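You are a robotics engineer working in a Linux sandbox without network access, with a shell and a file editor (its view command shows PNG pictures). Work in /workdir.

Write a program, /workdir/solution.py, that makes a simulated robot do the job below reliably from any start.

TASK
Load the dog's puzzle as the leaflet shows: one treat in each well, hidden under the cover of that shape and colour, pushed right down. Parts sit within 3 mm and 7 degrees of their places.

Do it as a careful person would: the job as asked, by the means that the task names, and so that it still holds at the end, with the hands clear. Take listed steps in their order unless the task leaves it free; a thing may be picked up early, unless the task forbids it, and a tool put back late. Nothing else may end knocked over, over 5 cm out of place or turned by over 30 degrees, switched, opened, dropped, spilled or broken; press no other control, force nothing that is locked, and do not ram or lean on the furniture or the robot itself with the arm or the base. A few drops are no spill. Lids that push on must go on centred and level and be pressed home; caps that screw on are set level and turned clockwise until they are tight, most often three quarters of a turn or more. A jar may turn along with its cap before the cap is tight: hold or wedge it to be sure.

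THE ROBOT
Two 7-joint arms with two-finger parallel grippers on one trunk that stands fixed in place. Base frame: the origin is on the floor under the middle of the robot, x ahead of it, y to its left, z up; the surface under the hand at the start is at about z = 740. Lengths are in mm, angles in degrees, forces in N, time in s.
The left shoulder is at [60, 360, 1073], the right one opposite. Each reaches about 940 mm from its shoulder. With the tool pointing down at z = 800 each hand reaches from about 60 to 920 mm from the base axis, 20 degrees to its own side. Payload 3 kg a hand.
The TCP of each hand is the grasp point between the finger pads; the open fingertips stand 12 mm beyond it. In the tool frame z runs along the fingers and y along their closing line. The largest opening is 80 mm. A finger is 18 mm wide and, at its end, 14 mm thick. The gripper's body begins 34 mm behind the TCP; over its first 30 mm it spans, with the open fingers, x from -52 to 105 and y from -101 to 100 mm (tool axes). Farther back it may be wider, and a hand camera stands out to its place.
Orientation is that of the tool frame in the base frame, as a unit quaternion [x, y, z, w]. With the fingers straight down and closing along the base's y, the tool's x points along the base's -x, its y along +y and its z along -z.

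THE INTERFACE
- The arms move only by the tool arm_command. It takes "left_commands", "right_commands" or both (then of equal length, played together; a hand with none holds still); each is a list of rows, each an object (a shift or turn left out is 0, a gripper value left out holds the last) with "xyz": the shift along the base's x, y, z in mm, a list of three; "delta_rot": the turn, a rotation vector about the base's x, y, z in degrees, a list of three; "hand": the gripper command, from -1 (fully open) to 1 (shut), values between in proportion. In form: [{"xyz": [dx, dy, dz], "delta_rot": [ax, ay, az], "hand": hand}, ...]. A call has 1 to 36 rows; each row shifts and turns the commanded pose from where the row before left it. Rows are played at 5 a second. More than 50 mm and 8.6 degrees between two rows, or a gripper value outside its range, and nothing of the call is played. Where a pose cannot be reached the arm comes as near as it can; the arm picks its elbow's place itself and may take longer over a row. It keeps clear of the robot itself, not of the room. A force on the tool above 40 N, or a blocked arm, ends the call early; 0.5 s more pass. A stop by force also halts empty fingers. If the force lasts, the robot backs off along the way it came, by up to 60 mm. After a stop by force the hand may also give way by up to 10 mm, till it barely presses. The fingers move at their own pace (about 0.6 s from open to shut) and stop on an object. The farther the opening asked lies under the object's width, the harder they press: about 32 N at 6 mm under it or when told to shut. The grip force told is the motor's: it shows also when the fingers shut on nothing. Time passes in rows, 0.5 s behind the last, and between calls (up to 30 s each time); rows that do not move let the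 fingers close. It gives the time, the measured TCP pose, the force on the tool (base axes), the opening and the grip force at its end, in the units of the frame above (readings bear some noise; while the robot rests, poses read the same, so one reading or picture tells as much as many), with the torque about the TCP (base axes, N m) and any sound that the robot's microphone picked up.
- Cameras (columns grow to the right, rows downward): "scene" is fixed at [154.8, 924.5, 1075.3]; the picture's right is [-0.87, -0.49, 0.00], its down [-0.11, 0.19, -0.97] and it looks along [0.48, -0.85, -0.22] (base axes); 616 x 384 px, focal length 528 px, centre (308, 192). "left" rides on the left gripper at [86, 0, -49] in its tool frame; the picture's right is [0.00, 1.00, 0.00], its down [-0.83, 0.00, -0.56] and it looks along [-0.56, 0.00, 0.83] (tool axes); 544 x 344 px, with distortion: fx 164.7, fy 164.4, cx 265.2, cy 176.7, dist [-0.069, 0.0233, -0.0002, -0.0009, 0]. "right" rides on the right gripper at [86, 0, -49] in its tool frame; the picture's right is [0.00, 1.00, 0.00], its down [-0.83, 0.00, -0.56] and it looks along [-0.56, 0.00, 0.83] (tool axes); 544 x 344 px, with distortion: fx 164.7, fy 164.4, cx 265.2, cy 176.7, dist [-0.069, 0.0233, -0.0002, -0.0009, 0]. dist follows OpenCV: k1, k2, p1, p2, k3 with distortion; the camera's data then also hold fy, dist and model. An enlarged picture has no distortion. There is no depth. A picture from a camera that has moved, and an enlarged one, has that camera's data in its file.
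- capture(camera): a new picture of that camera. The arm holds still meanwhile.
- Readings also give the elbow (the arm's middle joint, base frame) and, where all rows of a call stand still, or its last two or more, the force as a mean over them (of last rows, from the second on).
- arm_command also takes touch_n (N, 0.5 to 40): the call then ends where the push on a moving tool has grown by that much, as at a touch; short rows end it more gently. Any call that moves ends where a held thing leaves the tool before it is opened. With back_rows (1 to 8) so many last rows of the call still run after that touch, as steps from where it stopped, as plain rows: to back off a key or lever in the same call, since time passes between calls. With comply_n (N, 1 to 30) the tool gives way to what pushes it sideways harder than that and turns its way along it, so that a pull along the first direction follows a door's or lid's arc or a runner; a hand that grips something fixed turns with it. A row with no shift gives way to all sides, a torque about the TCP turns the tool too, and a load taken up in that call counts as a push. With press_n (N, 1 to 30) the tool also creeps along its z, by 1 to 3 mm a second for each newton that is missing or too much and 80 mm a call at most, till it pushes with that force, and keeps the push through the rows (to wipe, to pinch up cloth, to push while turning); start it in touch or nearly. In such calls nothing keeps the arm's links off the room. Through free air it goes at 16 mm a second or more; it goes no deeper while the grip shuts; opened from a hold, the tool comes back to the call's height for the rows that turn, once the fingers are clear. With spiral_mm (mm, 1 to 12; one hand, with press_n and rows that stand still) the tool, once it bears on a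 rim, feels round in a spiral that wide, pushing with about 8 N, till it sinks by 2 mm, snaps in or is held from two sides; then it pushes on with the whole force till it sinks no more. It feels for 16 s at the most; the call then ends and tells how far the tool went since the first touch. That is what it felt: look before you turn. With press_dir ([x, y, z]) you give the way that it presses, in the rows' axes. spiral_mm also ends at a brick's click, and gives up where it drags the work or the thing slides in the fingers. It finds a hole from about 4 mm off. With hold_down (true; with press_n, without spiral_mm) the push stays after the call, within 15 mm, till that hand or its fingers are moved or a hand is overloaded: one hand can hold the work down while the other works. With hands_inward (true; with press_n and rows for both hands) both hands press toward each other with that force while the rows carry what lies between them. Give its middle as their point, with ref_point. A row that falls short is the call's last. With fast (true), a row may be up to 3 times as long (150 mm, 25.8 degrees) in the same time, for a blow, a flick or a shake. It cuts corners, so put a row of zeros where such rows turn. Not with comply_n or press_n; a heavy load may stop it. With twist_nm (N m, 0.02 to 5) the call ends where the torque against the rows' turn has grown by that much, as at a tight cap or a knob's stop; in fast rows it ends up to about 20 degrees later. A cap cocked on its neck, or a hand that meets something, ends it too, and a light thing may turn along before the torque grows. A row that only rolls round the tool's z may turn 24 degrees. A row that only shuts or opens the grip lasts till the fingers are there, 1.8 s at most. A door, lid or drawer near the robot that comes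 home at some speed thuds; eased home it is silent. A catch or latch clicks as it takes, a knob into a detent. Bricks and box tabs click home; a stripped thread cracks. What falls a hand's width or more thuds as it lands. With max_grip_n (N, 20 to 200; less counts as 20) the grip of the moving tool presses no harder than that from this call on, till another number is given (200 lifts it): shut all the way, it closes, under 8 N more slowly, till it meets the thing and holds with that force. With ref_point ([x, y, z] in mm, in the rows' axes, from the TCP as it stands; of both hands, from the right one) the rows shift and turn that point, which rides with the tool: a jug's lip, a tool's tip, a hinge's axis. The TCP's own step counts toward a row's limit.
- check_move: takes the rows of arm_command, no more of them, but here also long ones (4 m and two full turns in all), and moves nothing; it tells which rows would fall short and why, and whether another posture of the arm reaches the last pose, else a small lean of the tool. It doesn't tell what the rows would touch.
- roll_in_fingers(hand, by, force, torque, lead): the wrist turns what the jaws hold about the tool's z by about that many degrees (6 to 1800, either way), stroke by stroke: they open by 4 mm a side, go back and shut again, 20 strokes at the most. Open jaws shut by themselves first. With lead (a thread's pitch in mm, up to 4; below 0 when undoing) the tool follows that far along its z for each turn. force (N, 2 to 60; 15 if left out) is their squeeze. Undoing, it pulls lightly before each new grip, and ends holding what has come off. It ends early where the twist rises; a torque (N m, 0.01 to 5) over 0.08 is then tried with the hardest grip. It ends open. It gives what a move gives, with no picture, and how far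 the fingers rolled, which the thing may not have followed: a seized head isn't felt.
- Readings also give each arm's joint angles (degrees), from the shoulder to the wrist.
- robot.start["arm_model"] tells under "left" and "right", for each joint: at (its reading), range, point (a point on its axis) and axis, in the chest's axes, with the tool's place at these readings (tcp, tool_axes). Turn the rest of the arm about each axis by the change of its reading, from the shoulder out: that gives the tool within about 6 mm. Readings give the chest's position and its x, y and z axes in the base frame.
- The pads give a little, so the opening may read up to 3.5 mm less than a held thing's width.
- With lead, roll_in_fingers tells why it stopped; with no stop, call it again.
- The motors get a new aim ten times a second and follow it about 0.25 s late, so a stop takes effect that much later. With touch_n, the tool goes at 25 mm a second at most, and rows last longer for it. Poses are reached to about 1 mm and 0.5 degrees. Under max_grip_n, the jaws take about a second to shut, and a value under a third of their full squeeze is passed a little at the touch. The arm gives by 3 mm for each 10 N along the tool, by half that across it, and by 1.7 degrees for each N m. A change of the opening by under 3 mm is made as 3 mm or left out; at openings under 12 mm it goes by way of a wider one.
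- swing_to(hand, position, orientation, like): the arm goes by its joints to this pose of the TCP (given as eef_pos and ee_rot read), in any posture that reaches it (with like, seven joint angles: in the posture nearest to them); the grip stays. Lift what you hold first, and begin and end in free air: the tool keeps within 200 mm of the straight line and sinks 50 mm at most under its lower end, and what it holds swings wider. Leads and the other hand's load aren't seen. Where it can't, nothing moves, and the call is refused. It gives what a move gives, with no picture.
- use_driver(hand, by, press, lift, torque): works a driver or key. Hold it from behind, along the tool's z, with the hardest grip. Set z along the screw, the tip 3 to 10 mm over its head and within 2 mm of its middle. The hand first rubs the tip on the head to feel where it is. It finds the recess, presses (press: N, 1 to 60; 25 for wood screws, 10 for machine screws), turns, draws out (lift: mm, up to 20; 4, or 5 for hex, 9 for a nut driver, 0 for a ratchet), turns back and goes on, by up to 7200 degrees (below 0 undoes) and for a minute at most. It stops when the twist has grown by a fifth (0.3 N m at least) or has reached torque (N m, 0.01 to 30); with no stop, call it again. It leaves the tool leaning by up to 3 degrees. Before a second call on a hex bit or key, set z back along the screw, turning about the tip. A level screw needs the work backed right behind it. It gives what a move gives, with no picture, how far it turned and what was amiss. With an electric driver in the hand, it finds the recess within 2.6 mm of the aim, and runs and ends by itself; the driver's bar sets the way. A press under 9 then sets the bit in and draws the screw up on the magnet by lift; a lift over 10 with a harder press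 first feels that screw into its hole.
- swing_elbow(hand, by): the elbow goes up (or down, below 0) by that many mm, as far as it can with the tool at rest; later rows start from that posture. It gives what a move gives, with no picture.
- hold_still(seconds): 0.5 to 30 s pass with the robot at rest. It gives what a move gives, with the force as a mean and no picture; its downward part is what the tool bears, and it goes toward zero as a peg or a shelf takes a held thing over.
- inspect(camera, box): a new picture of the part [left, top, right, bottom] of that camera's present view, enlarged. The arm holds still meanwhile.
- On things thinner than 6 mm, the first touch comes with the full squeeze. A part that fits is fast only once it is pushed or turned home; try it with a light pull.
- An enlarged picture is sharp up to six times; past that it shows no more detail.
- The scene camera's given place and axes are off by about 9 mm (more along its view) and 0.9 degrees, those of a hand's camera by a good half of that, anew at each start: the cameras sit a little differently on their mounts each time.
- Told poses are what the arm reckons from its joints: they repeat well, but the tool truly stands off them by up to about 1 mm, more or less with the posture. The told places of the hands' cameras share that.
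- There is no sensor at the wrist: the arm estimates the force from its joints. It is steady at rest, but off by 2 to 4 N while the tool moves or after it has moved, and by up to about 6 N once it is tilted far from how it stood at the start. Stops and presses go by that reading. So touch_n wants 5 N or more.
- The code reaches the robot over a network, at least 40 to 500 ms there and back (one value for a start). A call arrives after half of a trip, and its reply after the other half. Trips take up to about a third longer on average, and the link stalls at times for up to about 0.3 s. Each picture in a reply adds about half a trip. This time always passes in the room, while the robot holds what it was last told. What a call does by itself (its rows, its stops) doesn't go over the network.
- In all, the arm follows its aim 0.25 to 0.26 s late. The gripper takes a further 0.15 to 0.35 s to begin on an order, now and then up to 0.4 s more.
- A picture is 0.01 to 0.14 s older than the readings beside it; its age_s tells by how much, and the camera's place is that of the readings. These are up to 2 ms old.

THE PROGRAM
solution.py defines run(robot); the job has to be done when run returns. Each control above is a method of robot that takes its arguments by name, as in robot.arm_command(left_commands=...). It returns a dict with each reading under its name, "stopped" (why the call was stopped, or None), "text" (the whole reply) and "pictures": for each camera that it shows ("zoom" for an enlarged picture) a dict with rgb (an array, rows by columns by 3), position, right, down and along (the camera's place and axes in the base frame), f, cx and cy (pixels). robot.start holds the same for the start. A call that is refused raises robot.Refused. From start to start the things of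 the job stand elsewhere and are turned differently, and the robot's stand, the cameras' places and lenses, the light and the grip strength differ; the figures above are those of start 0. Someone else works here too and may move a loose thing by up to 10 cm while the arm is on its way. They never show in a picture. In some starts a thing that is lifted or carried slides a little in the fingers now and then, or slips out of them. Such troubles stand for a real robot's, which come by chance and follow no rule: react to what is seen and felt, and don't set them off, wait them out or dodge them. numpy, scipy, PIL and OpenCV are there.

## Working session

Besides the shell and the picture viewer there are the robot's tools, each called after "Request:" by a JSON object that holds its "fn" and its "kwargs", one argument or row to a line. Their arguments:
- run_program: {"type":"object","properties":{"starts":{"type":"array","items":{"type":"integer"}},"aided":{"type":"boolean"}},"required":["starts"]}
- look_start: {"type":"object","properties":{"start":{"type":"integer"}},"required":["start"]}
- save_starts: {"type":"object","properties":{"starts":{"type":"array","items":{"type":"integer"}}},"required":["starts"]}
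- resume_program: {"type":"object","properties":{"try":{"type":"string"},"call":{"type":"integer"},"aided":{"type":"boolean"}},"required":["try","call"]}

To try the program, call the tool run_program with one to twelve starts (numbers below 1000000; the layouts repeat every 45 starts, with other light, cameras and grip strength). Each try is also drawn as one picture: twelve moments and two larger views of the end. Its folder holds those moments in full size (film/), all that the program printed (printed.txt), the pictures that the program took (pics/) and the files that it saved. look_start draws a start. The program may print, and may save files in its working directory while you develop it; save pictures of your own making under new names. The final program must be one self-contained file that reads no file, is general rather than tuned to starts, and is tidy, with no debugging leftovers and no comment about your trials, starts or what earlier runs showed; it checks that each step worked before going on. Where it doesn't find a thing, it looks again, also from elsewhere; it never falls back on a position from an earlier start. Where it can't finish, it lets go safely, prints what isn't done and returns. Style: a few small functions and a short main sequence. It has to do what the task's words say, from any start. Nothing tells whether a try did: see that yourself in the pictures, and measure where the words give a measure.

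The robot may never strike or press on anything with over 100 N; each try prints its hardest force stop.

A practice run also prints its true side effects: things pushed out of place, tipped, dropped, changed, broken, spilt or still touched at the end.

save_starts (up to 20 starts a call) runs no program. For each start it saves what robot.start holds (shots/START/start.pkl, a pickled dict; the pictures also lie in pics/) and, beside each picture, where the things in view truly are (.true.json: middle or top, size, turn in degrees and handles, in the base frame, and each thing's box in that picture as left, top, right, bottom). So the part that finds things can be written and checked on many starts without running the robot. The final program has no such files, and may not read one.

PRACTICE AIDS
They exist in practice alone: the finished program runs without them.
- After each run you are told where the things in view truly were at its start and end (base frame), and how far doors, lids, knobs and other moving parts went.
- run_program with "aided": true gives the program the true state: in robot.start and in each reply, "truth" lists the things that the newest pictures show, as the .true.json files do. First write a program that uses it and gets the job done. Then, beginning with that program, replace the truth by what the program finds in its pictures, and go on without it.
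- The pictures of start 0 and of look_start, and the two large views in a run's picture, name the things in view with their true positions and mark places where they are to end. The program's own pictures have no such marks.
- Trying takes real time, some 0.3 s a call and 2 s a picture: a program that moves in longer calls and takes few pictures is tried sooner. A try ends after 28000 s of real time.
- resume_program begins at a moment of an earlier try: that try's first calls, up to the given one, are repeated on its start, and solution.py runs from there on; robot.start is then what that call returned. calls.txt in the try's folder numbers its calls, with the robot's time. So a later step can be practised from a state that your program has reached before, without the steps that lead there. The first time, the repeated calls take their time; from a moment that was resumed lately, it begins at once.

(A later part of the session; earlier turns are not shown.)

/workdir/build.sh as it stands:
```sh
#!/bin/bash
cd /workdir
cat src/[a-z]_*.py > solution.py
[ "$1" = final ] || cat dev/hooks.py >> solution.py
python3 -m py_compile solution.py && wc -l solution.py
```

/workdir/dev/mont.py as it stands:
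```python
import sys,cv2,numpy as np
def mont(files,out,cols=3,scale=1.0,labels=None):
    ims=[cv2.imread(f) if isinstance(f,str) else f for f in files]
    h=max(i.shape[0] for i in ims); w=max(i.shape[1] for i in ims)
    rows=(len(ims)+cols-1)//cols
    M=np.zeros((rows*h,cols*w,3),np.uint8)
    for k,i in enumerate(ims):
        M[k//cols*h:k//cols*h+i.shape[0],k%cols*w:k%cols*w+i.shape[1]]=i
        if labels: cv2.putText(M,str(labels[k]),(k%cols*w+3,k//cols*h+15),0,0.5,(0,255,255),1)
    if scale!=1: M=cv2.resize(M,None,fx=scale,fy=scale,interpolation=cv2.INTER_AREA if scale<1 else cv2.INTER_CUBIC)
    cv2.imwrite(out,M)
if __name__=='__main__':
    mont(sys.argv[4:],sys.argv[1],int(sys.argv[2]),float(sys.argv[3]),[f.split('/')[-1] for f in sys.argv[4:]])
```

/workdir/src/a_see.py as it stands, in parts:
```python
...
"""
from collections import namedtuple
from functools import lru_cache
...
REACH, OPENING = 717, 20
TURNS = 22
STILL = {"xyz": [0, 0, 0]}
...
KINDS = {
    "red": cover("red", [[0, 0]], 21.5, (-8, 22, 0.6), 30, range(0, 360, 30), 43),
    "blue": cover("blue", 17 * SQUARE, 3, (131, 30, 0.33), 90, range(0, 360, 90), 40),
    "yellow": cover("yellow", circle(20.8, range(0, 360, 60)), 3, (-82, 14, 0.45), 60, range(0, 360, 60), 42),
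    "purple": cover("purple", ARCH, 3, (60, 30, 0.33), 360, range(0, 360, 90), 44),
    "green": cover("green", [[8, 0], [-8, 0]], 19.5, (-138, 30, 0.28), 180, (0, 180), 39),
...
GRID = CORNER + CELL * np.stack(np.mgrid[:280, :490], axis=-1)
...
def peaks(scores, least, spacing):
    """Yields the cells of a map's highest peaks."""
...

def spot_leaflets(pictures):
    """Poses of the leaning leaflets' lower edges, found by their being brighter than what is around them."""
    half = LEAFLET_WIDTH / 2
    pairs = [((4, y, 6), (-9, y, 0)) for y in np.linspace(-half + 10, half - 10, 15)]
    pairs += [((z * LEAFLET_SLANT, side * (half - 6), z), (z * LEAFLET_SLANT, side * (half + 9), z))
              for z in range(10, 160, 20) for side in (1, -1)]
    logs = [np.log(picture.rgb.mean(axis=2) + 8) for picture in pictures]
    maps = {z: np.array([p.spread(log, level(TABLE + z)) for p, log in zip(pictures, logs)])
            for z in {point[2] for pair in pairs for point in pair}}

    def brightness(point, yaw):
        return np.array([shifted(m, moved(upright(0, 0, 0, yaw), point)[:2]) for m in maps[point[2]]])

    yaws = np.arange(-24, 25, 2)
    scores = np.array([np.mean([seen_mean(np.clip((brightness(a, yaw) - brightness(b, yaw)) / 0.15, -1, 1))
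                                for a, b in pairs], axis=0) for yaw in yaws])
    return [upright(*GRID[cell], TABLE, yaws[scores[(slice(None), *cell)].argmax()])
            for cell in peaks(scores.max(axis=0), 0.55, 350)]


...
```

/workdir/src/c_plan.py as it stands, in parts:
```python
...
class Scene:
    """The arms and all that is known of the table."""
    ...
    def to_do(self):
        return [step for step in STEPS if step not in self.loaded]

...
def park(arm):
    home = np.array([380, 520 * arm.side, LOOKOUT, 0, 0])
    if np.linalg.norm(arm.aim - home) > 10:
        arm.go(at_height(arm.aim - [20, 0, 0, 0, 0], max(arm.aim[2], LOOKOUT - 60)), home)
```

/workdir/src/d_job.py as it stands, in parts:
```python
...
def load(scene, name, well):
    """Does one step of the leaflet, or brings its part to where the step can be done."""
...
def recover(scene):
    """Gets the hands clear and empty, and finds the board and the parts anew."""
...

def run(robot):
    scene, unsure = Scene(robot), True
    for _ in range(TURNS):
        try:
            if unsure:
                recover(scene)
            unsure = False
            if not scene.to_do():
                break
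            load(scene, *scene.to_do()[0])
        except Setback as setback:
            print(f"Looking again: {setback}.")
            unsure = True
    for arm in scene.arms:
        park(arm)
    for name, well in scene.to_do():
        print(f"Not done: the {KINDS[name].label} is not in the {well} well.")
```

```bash
cd /workdir; for s in 1 4 9 11; do echo == $s; grep -v "^  [LR] " runs/011_start$s/log.txt | head -32 | cut -c1-170 | grep -v "standing \(red\|blue\|yellow\|purple\|green\)"; tail -1 runs/011_start$s/log.txt; done
```

```text
== 1
recover 
   wide 1
   wide 2
   wide 3
   wide 4
calibrate [1.2 6.4 7.1] [687.8 155.4 770.   -0.5   0. ] 0.9717948717948718
calibrate [1.  1.2 3.3] [686.7 155.7 770.   -0.7   0. ] 0.9603375527426161
find_parts 
   wide 11
   standing treat [667. 345. 753.   0.   0.] -> [662.  344.  753.   -3.5   0. ] match 0.99 pic 14
   standing treat [730. 348. 753.   0.   0.] -> [726.5 346.8 753.    4.8   0. ] match 1.00 pic 15
   standing treat [796. 375. 753.   0.   0.] -> [789.8 375.5 753.   -5.9   0. ] match 1.00 pic 16
   standing treat [664. 396. 753.   0.   0.] -> [659.6 395.9 753.   -6.8   0. ] match 0.72 pic 17
   standing treat [730. 399. 753.   0.   0.] -> [724.3 398.6 753.    9.9   0. ] match 0.97 pic 18
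   wide 19
   standing treat [661. 399. 753.   0.   0.] -> [660.2 396.3 753.   -7.4   0. ] match 0.86 pic 20
   wide 21
   wide 22
   wide 23
   wide 24
   wide 25
   wide 26
load ('treat', 'red')
SETBACK there is no way to grip the treat pic 26
recover 
find_parts 
   wide 27
   standing treat [667. 345. 753.   0.   0.] -> [661.6 344.  753.   -3.4   0. ] match 0.99 pic 30
END 0 pics 350 real 915 leaflets [array([928.,  99., 740.,  -6.,   0.]), array([ 931., -570.,  740.,    2.,    0.]), array([334.,  48., 740.,   2.,   0.])]
== 4
recover 
   wide 1
   wide 2
   wide 3
   wide 4
calibrate [ 1.2  2.2 12.9] [672.3 195.4 770.  177.    0. ] 0.9553648068669529
calibrate [ 6.8  4.6 -2.9] [670.2 196.  770.  177.7   0. ] 0.9608333333333333
find_parts 
   wide 11
   standing treat [592. 399. 753.   0.   0.] -> [590.6 398.4 753.    1.3   0. ] match 1.00 pic 14
   standing treat [721. 441. 753.   0.   0.] -> [716.  440.2 753.   -1.9   0. ] match 0.99 pic 15
   standing treat [586. 450. 753.   0.   0.] -> [584.1 449.8 753.   -2.4   0. ] match 0.99 pic 16
   standing treat [652. 459. 753.   0.   0.] -> [648.4 457.9 753.   14.8   0. ] match 1.00 pic 17
   standing treat [658. 408. 753.   0.   0.] -> [655.  406.4 753.    9.1   0. ] match 1.00 pic 18
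   wide 19
   wide 21
   wide 23
   wide 25
   wide 26
   wide 27
   wide 29
load ('treat', 'red')
SETBACK there is no way to grip the treat pic 30
recover 
find_parts 
END 0 pics 450 real 1089 leaflets [array([901., 231., 740.,  -4.,   0.]), array([ 934., -531.,  740.,    0.,    0.]), array([337.,  69., 740.,   0.,   0.])]
== 9
recover 
   wide 1
   wide 2
   wide 3
   wide 4
calibrate [-2.2  4.4 -7.2] [573.1 259.6 770.   -5.3   0. ] 0.9089390142021722
calibrate [ 6.4  1.  -5. ] [571.8 261.7 770.   -4.7   0. ] 0.9708333333333334
find_parts 
   wide 11
   standing treat [607. 474. 753.   0.   0.] -> [603.7 471.3 753.   17.9   0. ] match 1.00 pic 20
   standing treat [586. 522. 753.   0.   0.] -> [582.6 518.7 753.   14.    0. ] match 1.00 pic 21
   standing treat [667. 501. 753.   0.   0.] -> [662.6 497.5 753.   25.6   0. ] match 1.00 pic 22
   standing treat [646. 549. 753.   0.   0.] -> [641.6 544.9 753.   31.    0. ] match 1.00 pic 23
   standing treat [715. 552. 753.   0.   0.] -> [711.1 547.4 753.   14.8   0. ] match 1.00 pic 24
   wide 25
   wide 31
END 3 pics 909 real 1647 leaflets [array([943., 279., 740.,   2.,   0.]), array([ 931., -480.,  740.,    0.,    0.]), array([331.,  18., 740.,   0.,   0.])]
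== 11
recover 
   wide 1
   wide 2
   wide 3
   wide 4
calibrate [ 0.6  5.4 -3.6] [ 707.9  194.4  770.  -160.1    0. ] 0.9345549738219898
calibrate [ 3.6  0.6 10. ] [ 707.9  194.4  770.  -159.7    0. ] 0.9438860971524287
find_parts 
   wide 11
   standing treat [691. 405. 753.   0.   0.] -> [687.3 403.  753.   11.1   0. ] match 1.00 pic 15
   standing treat [676. 453. 753.   0.   0.] -> [671.4 452.5 753.    8.1   0. ] match 1.00 pic 16
   standing treat [754. 423. 753.   0.   0.] -> [748.5 422.8 753.   19.9   0. ] match 1.00 pic 17
   standing treat [808. 468. 753.   0.   0.] -> [802.1 467.2 753.    8.2   0. ] match 1.00 pic 18
   standing treat [739. 474. 753.   0.   0.] -> [732.7 472.1 753.   25.    0. ] match 1.00 pic 19
   wide 20
   wide 22
   wide 24
   wide 28
   wide 30
   wide 32
   wide 34
END 0 pics 545 real 1155 leaflets [array([937., 186., 740.,  -8.,   0.]), array([ 934., -519.,  740.,    2.,    0.]), array([337.,  57., 740.,   0.,   0.])]
```

```bash
cd /workdir; for s in 1 4 9 11; do echo == $s; grep -v "^  [LR] " runs/011_start$s/log.txt | awk '/^load/{exit} {print}' | cut -c1-170 | grep "wide\|standing \(red\|blue\|yellow\|purple\|green\)" | tail -n +5; done
```

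```text
== 1
   wide 11
   standing red [ 832. -192.  759.    0.    0.] -> [ 830.1 -190.1  758.9    0.9    0. ] match 1.00 pic 12
   standing green [ 628. -186.  759.    0.    0.] -> [ 623.8 -184.9  759.    59.4    0. ] match 1.00 pic 13
   wide 19
   wide 21
   wide 22
   wide 23
   wide 24
   wide 25
   wide 26
== 4
   wide 11
   standing red [ 745. -153.  759.    0.    0.] -> [ 741.3 -146.6  759.     4.1    0. ] match 1.00 pic 12
   standing green [ 859. -282.  759.    0.    0.] -> [ 870.  -296.5  759.   -18.2    0. ] match 0.33 pic 13
   wide 19
   standing green [ 859. -285.  759.    0.    0.] -> [ 851.4 -271.9  759.   -32.5    0. ] match 0.34 pic 20
   wide 21
   standing green [ 859. -294.  759.    0.    0.] -> [ 868.7 -295.3  759.     3.8    0. ] match 0.34 pic 22
   wide 23
   standing green [ 853. -294.  759.    0.    0.] -> [ 866.7 -297.   759.     1.7    0. ] match 0.31 pic 24
   wide 25
   wide 26
   wide 27
   standing green [ 856. -300.  759.    0.    0.] -> [ 860.1 -299.   759.   -16.     0. ] match 0.24 pic 28
   wide 29
   standing green [ 862. -288.  759.    0.    0.] -> [ 869.2 -295.8  759.   156.8    0. ] match 0.31 pic 30
== 9
   wide 11
   standing red [469. 309. 789.   0.   0.] -> [472.4 308.  789.    6.6   0. ] match 0.46 pic 12
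   standing red [ 661. -249.  759.    0.    0.] -> [ 666.3 -246.2  759.    -0.6    0. ] match 0.16 pic 13
   standing red [ 748. -204.  759.    0.    0.] -> [ 747.3 -199.7  759.     0.2    0. ] match 0.11 pic 14
   standing blue [565. 300. 789.   0.   0.] -> [565.2 300.9 789.    0.6   0. ] match 0.30 pic 15
   standing yellow [655. 297. 789.   0.   0.] -> [651.  299.9 789.   16.5   0. ] match 0.28 pic 16
   standing purple [610. 240. 789.   0.   0.] -> [612.4 222.7 789.  143.9   0. ] match 0.36 pic 17
   standing green [508. 240. 789.   0.   0.] -> [508.8 231.7 789.   12.6   0. ] match 0.49 pic 18
   standing green [ 856. -228.  759.    0.    0.] -> [ 866.7 -241.6  759.   -16.8    0. ] match 0.29 pic 19
   wide 25
   standing red [475. 303. 789.   0.   0.] -> [478.1 302.5 789.    7.2   0. ] match 0.36 pic 26
   standing blue [565. 294. 789.   0.   0.] -> [567.2 298.9 789.   85.1   0. ] match 0.49 pic 27
   standing yellow [658. 285. 789.   0.   0.] -> [662.5 288.4 789.   -3.9   0. ] match 0.30 pic 28
   standing green [ 859. -231.  759.    0.    0.] -> [ 867.8 -243.   759.   156.7    0. ] match 0.31 pic 29
   standing green [517. 240. 789.   0.   0.] -> [513.9 227.7 789.   -0.5   0. ] match 0.36 pic 30
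   wide 31
   standing blue [571. 282. 789.   0.   0.] -> [575.5 286.1 789.   16.5   0. ] match 0.29 pic 32
   standing yellow [664. 273. 789.   0.   0.] -> [667.6 284.1 789.   -5.4   0. ] match 0.25 pic 33
   standing green [ 859. -246.  759.    0.    0.] -> [ 868.  -245.2  759.    10.4    0. ] match 0.33 pic 34
   wide 35
   standing red [478. 291. 789.   0.   0.] -> [476.4 280.8 789.   -0.4   0. ] match 0.24 pic 36
   standing red [ 700. -300.  759.    0.    0.] -> [ 690.  -296.4  759.    -0.7    0. ] match 0.03 pic 37
   standing red [ 748. -228.  759.    0.    0.] -> [ 741.3 -232.8  759.    -0.1    0. ] match 0.11 pic 38
   standing blue [568. 285. 789.   0.   0.] -> [569.3 293.5 789.   83.7   0. ] match 0.35 pic 39
   standing yellow [658. 276. 789.   0.   0.] -> [648.7 265.2 789.   36.2   0. ] match 0.21 pic 40
   standing green [ 856. -243.  759.    0.    0.] -> [ 867.6 -246.3  759.     6.8    0. ] match 0.31 pic 41
   wide 42
   standing red [475. 300. 789.   0.   0.] -> [470.8 296.5 789.   -3.1   0. ] match 0.25 pic 43
   standing red [ 739. -261.  759.    0.    0.] -> [ 732.  -256.2  759.     0.7    0. ] match 0.06 pic 44
   standing red [ 685. -204.  759.    0.    0.] -> [ 683.8 -209.7  759.    -2.     0. ] match 0.12 pic 45
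   standing blue [562. 291. 789.   0.   0.] -> [558.5 289.6 789.   -4.8   0. ] match 0.35 pic 46
   standing yellow [652. 285. 789.   0.   0.] -> [644.8 280.  789.    9.6   0. ] match 0.20 pic 47
   wide 48
   standing red [478. 321. 789.   0.   0.] -> [480.7 324.8 789.    1.5   0. ] match 0.25 pic 49
   standing blue [568. 315. 789.   0.   0.] -> [570.7 314.2 789.   72.7   0. ] match 0.25 pic 50
   standing yellow [661. 306. 789.   0.   0.] -> [656.  309.9 789.   46.1   0. ] match 0.29 pic 51
   standing purple [619. 240. 789.   0.   0.] -> [614.3 240.1 789.   -4.3   0. ] match 0.34 pic 52
   standing green [511. 240. 789.   0.   0.] -> [512.  247.1 789.  169.4   0. ] match 0.34 pic 53
   standing green [ 865. -219.  759.    0.    0.] -> [ 850.  -203.7  759.   135.5    0. ] match 0.35 pic 54
   wide 55
   standing green [ 859. -249.  759.    0.    0.] -> [ 869.1 -248.7  759.    -7.     0. ] match 0.33 pic 56
   wide 57
   standing blue [568. 291. 789.   0.   0.] -> [574.3 289.2 789.   67.1   0. ] match 0.21 pic 58
   standing yellow [670. 279. 789.   0.   0.] -> [665.8 276.2 789.   -5.1   0. ] match 0.33 pic 59
   standing green [ 859. -240.  759.    0.    0.] -> [ 868.4 -243.8  759.   157.     0. ] match 0.34 pic 60
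== 11
   wide 11
   standing red [ 658. -297.  759.    0.    0.] -> [ 660.4 -296.6  759.    -0.1    0. ] match 0.17 pic 12
   standing red [ 748. -252.  759.    0.    0.] -> [ 745.4 -251.3  759.    -0.1    0. ] match 0.09 pic 13
   standing green [ 853. -279.  759.    0.    0.] -> [ 865.8 -294.3  759.   -19.9    0. ] match 0.31 pic 14
   wide 20
   standing green [ 859. -282.  759.    0.    0.] -> [ 848.4 -268.9  759.   144.5    0. ] match 0.33 pic 21
   wide 22
   standing green [ 856. -294.  759.    0.    0.] -> [ 867.5 -294.6  759.     7.9    0. ] match 0.34 pic 23
   wide 24
   standing red [ 736. -255.  759.    0.    0.] -> [ 726.4 -251.7  759.    -5.1    0. ] match 0.16 pic 25
   standing red [ 694. -345.  759.    0.    0.] -> [ 681.4 -342.1  759.     3.     0. ] match 0.17 pic 26
   standing green [ 856. -279.  759.    0.    0.] -> [ 845.5 -291.6  759.    74.7    0. ] match 0.39 pic 27
   wide 28
   standing red [ 715. -240.  759.    0.    0.] -> [ 729.7 -245.2  759.    -1.1    0. ] match 0.16 pic 29
   wide 30
   standing green [736. 279. 789.   0.   0.] -> [725.4 274.9 789.   29.9   0. ] match 0.34 pic 31
   wide 32
   standing green [ 856. -297.  759.    0.    0.] -> [ 868.4 -297.6  759.   -14.5    0. ] match 0.31 pic 33
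   wide 34
   standing green [ 859. -288.  759.    0.    0.] -> [ 868.2 -295.7  759.   155.2    0. ] match 0.33 pic 35
```

```bash
cd /workdir; python3 dev/mont.py dev/m.png 3 1 runs/011_start1/o011.jpg runs/011_start1/o019.jpg runs/011_start1/o021.jpg runs/011_start1/o022.jpg runs/011_start1/o023.jpg runs/011_start1/o026.jpg
```

```text
(no output)
```

View /workdir/dev/m.png

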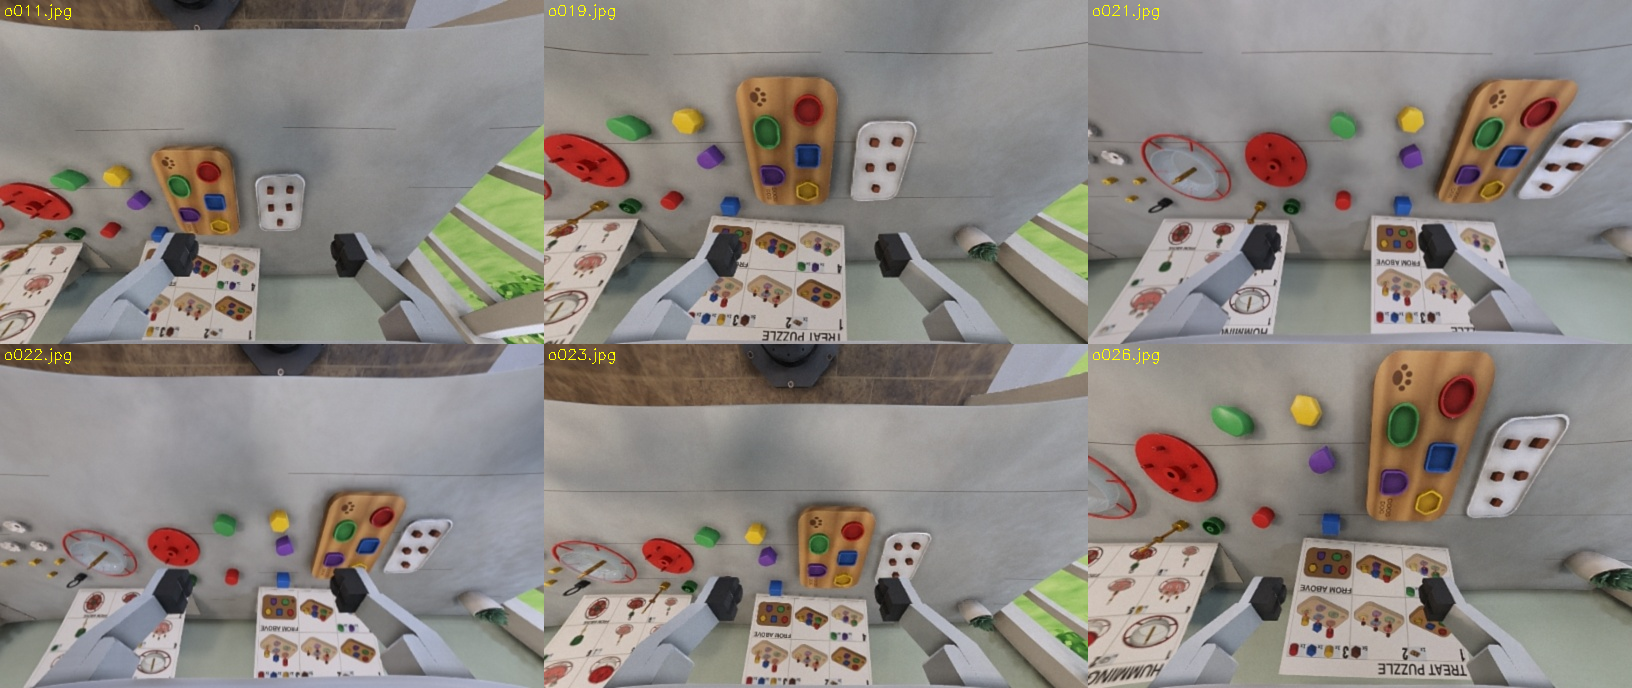

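```bash
cd /workdir; grep -n "SETBACK" runs/011_start5/log.txt | head -3; awk '/load \(.yellow., .yellow/{f=1} f{print; n++} n>42{exit}' runs/011_start5/log.txt | cut -c1-230; grep -n -B8 -A3 SETBACK runs/011_start0/log.txt | cut -c1-230
```

```text
199:SETBACK the left arm was stopped: stopped in row 5 (left hand): the held thing left the tool; the commanded pose is now the measured one pic 51
201:SETBACK the yellow cover slipped out of the fingers pic 51
240:SETBACK no yellow cover was found pic 73
load ('yellow', 'yellow')
 plan yellow [677.5 -55.4 759.  -29.9   0. ] left Grip(turn=300, lean=0, skew=0, shift=0) goal [763.6 194.4 789.   -8.2   0. ] cost 0.6
  L t290 n16  [677.3 -55.7 860.5 -89.7  -0.1] gap 13.3 F [-1.9, -0.4, 1.1] J [ 20  51  20  75 -18  57 -47] 
  L t292 n1  [677.3 -55.8 860.6 -90.2  -0.1] gap 62.3 F [-2.0, -1.0, 1.0] J [ 20  51  20  75 -19  57 -47] 
   fit remeasure measure yellow [677.5 -55.4 759.  -29.9   0. ] d [ 3.6 -0.1  0.4 -0.5  0. ] match 1.00 pic 50
  L t294 n5  [681.7 -55.3 814.8 -90.2   0.2] gap 62.3 F [-0.1, 1.5, 1.4] J [ 20  56  19  73 -19  54 -48] 
  L t297 n8 {'touch_n': 9} [681.1 -55.8 770.7 -90.2  -0.1] gap 62.3 F [0.1, -1.0, 1.8] J [ 22  61  18  71 -20  51 -47] 
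   fit remeasure measure yellow [681.1 -55.5 759.5 -30.4   0. ] d [ 0.2 -0.5 -0.3  0.1  0. ] match 0.98 pic 51
  L t299 n3 {'max_grip_n': 30} [681.1 -55.8 770.9 -90.6  -0. ] gap 41.4 F [-0.7, -0.8, 1.3] J [ 21  61  18  71 -20  51 -47] 
  L t301 n5  [680.8 -55.4 860.7 -90.6   0. ] gap 31.5 F [-0.7, -0.3, 0.8] J [ 20  52  20  74 -18  58 -48] stopped in row 5 (left hand): the held thing left the tool; the commanded pose is now the measured one
SETBACK the left arm was stopped: stopped in row 5 (left hand): the held thing left the tool; the commanded pose is now the measured one pic 51
recover 
SETBACK the yellow cover slipped out of the fingers pic 51
  L t304 n12  [430.6  21.5 868.9 -90.6   0. ] gap 0.0 F [-1.2, -0.2, 0.6] J [ 14  14  28 137 -12  32 -40] 
recover 
find_parts 
  L t309 n20  [ 470.   329.7 1049.5    0.1   -0.1] gap 0.0 F [-1.6, 0.4, -0.5] J [-12 -23  16 145   7  58  -2] 
   wide 52
   standing yellow [ 703. -219.  759.    0.    0.] -> [ 703.  -216.6  759.    -6.7    0. ] match 0.17 pic 53
   standing yellow [745. 213. 789.   0.   0.] -> [732.8 206.  789.   56.    0. ] match 0.30 pic 54
   standing purple [814.   6. 759.   0.   0.] -> [ 811.9   10.3  759.  -168.     0. ] match 1.00 pic 55
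   standing green [ 430. -102.  759.    0.    0.] -> [ 431.7 -100.4  759.    80.6    0. ] match 0.99 pic 56
  L t314 n9  [ 610.1  200.  1050.3   -0.    -0.2] gap 0.0 F [-2.5, 1.1, -0.4] J [ -8   6  25 115  -3  60  18] 
   wide 57
   standing yellow [ 703. -219.  759.    0.    0.] -> [ 703.2 -216.6  759.     1.2    0. ] match 0.24 pic 58
   standing yellow [748. 180. 789.   0.   0.] -> [748.5 189.  789.   -6.5   0. ] match 0.34 pic 59
   standing yellow [751. 210. 789.   0.   0.] -> [753.2 196.5 789.  -12.7   0. ] match 0.30 pic 60
  L t319 n12  [ 379.9  520.6 1049.8   -0.     0.2] gap 0.0 F [-1.8, -0.8, -0.6] J [-26 -33  -1 154   0  59 -26] 
  R t323 n14  [ 600.5 -170.1 1050.1   -0.1    0.2] gap 12.9 F [-0.1, -2.2, -0.8] J [ -8   6  28 115  -3  60  22] 
   wide 61
   standing yellow [ 703. -213.  759.    0.    0.] -> [ 705.1 -212.2  759.    -0.4    0. ] match 0.40 pic 62
  R t326 n8  [ 459.9  -90.4 1050.2    0.    -0.2] gap 12.9 F [0.7, -0.4, -1.1] J [  0 -11  33 133   7  58  28] 
   wide 63
   standing yellow [ 706. -213.  759.    0.    0.] -> [ 705.6 -212.1  759.     4.5    0. ] match 0.39 pic 64
  R t331 n13  [ 379.8 -519.7 1049.8    0.1   -0.3] gap 12.9 F [0.7, 0.2, -0.2] J [-21 -33  -6 154  -3  60 -24] 
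  L t334 n14  [ 430.2   89.6 1051.     0.1    0.1] gap 0.0 F [-1.9, -0.6, -0.3] J [ -8 -19  42 137  14  58  25] 
   wide 65
   standing yellow [ 706. -213.  759.    0.    0.] -> [ 704.1 -214.5  759.    -1.     0. ] match 0.38 pic 66
  L t339 n15  [ 579.6  539.8 1049.3   -0.2    0. ] gap 0.0 F [-0.8, 0.0, 2.1] J [-27   2   8 120   0  59 -19] 
   wide 67
   standing yellow [757. 219. 789.   0.   0.] -> [742.2 223.1 789.   50.8   0. ] match 0.30 pic 68
  L t343 n8  [ 380.7  519.5 1049.4   -0.2    0. ] gap 0.0 F [-1.0, -0.1, -2.1] J [-32 -33   5 154   3  59 -30] 
  R t345 n9  [ 520.4 -380.1 1050.3   -0.1    0.2] gap 12.9 F [0.0, -1.4, -1.6] J [-11 -14   8 137   2  56  -4] 
187-load ('yellow', 'yellow')
188- plan yellow [502.1  -8.3 759.  -18.    0. ] left Grip(turn=300, lean=0, skew=0, shift=0) goal [510.6 208.7 789.  -18.1   0. ] cost 0.4
189-  R t269 n23  [ 379.6 -519.8 1049.5   -0.3   -0.1] gap 12.6 F [2.1, 0.1, -2.2] J [-42 -34  15 154   9  60 -34] 
190-  L t274 n21  [502.5  -8.2 859.9 -78.4  -0.2] gap 13.3 F [2.2, -1.3, -2.2] J [ 13  26  27 121 -19  37 -26] 
191-  L t276 n1  [502.5  -8.1 860.1 -78.4  -0.2] gap 61.9 F [2.1, -1.4, -2.4] J [ 13  26  27 121 -19  37 -26] 
192-   fit remeasure measure yellow [502.1  -8.3 759.  -18.    0. ] d [ 1.3 -0.3  0.7  0.1  0. ] match 1.00 pic 50
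193-  L t278 n5  [503.5  -8.6 815.6 -78.1   0.3] gap 61.9 F [-0.2, -1.9, 0.5] J [ 15  31  24 120 -22  32 -23] 
194-  L t280 n8 {'touch_n': 9} [504.1  -9.  789.5 -78.1   0.2] gap 61.9 F [1.7, -0.8, 0.4] J [ 16  34  22 119 -24  30 -22] stopped in row 5 (left hand): the force on the tool changed by as much as was asked; the commanded pose now
195:SETBACK the left arm was stopped: stopped in row 5 (left hand): the force on the tool changed by as much as was asked; the commanded pose now lies on the row's line, as far along as the tool got pic 50
196-recover 
197-  L t282 n5  [503.8  -8.8 860.1 -78.   -0.2] gap 61.9 F [1.4, -2.3, -1.8] J [ 13  26  27 121 -19  37 -26] 
198-find_parts 
```

```bash
cd /workdir; grep -n "" runs/011_start5/calls.txt | sed -n '150,175p' | cut -c1-300; ls runs/011_start5/pics | head; ls runs/011_start5/film
```

```text
150:150 280.3 s arm_command
151:151 282.5 s arm_command
152:152 284.5 s arm_command
153:153 286.1 s arm_command
154:154 290.1 s arm_command
155:155 291.9 s arm_command
156:156 292.1 s inspect
157:157 294.1 s arm_command
158:158 297.1 s arm_command
159:159 297.4 s inspect
160:160 299.3 s arm_command
161:161 301.0 s arm_command
162:162 304.2 s arm_command
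163:163 309.0 s arm_command
164:164 309.2 s capture
165:165 309.8 s inspect
166:166 310.2 s inspect
167:167 310.7 s inspect
168:168 311.4 s inspect
169:169 314.2 s arm_command
170:170 314.5 s capture
171:171 315.0 s inspect
172:172 315.4 s inspect
173:173 315.9 s inspect
174:174 319.3 s arm_command
175:175 322.9 s arm_command
000_left.json
000_left.png
000_right.json
000_right.png
000_scene.json
000_scene.png
004_left.json
004_left.png
006_left.json
006_left.png
00_0s.png
01_43s.png
02_86s.png
03_125s.png
04_177s.png
05_249s.png
06_310s.png
07_428s.png
08_592s.png
09_731s.png
10_857s.png
11_960s.png
```

```bash
cd /workdir; python3 dev/mont.py dev/m.png 3 1 runs/011_start5/o051.jpg runs/011_start5/o061.jpg runs/011_start5/o062.jpg runs/011_start5/o064.jpg runs/011_start0/o050.jpg runs/011_start5/film/06_310s.png; awk '/load \(.yellow., .yellow/{f++} f==2{print; n++} n>12{exit}' runs/011_start0/log.txt | cut -c1-200
```

```text
load ('yellow', 'yellow')
 plan yellow [460.7 -45.9 759.  -17.9   0. ] left Grip(turn=300, lean=0, skew=0, shift=0) goal [510.6 208.7 789.  -18.1   0. ] cost 0.5
  L t292 n18  [460.7 -45.8 859.7 -78.   -0. ] gap 61.9 F [2.9, -1.1, -1.1] J [ 17  25  28 122 -19  37 -20] 
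   fit remeasure measure yellow [460.7 -45.9 759.  -17.9   0. ] d [ 0.9 -0.1  1.1 -0.1  0. ] match 1.00 pic 55
  L t294 n5  [461.6 -45.4 816.1 -78.   -0. ] gap 61.9 F [1.0, -1.2, -1.8] J [ 20  31  24 122 -23  32 -17] 
  L t297 n8 {'touch_n': 9} [461.9 -46.5 771.1 -78.   -0. ] gap 61.9 F [-0.4, -0.8, -0.2] J [ 22  36  21 120 -26  28 -15] 
   fit remeasure measure yellow [461.6 -46.  760.1 -18.    0. ] d [-0.3 -0.6 -0.6 -0.   0. ] match 1.00 pic 56
  L t299 n3 {'max_grip_n': 30} [461.7 -46.6 771.1 -78.1  -0.2] gap 41.4 F [0.5, -1.4, -0.2] J [ 23  36  21 120 -27  28 -14] 
  L t301 n5  [461.5 -46.3 860.1 -78.   -0. ] gap 41.4 F [-0.7, -1.6, -0.5] J [ 17  25  28 122 -19  37 -20] 
  L t304 n13  [510.6 208.6 899.2 -78.1   0.1] gap 41.4 F [-0.2, -1.5, -0.6] J [ -6   5  24 142  -4  33 -57] 
   fit bring_over measure yellow [510.6 208.6 888.2 -18.1   0.1] d [ 0.8 -0.  -0.9 -0.   0. ] match 1.00 pic 57
   fit seat_seen measure_well yellow [510.6 208.7 770.  161.9   0. ] d [ 0.2  0.2  0.  -0.   0. ] match 1.00 pic 57
   fit load put_cover treat [510.6 208.7 779.  161.9   0. ] d [-1.3  0.6  0.  -0.9  0. ] match 0.99 pic 57
```

View /workdir/dev/m.png

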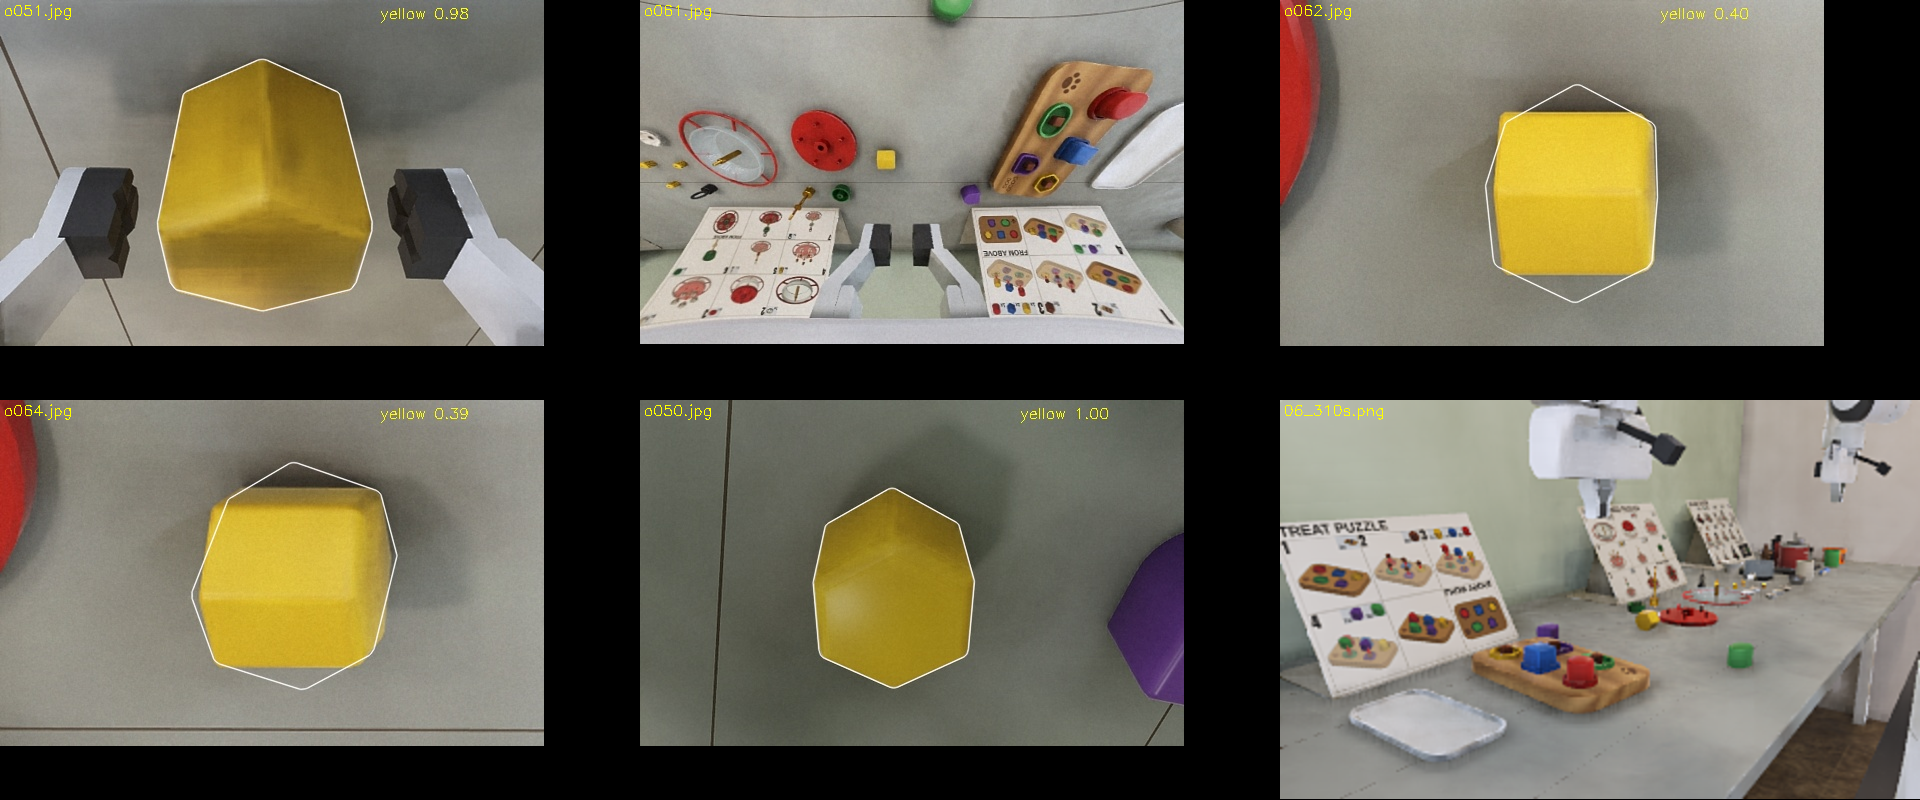

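```bash
cd /workdir; python3 - <<'E'
s=open('src/a_see.py').read()
s=s.replace('''def spot_leaflets(pictures):
    """Poses of the leaning leaflets' lower edges, found by their being brighter than what is around them."""''','''def spot_leaflets(pictures, board):
    """Poses of the lower edges of the leaflets that lean behind the board; they are brighter than the rest."""''')
s=s.replace("for cell in peaks(scores.max(axis=0), 0.55, 350)]","for cell in peaks(scores.max(axis=0) * (GRID[..., 0] > board[0, 3] + 90), 0.55, 350)]")
s=s.replace("TURNS = 22","TRIES = 7")
s=s.replace("from collections import namedtuple","from collections import Counter, namedtuple")
open('src/a_see.py','w').write(s)
s=open('src/d_job.py').read()
s=s.replace("spot_leaflets(pictures)","spot_leaflets(pictures, scene.board)")
a=s.index("def run(robot):")
s=s[:a]+'''def run(robot):
    scene, tries, unsure = Scene(robot), Counter(), True
    while (steps_left := scene.to_do()) and tries[steps_left[0]] < TRIES:
        tries[steps_left[0]] += 1
        try:
            if unsure:
                recover(scene)
            unsure = False
            load(scene, *steps_left[0])
        except Setback as setback:
            print(f"Looking again: {str(setback)[:70]}.")
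            unsure = True
    for arm in scene.arms:
        park(arm)
    if steps_left:
        print("Not done:", ", ".join(f"{KINDS[name].label} in the {well} well" for name, well in steps_left))
'''
open('src/d_job.py','w').write(s)
E
sed -i 's/TRIES = 7/TRIES = 4/' src/a_see.py; ./build.sh
```

```text
1023 solution.py
```

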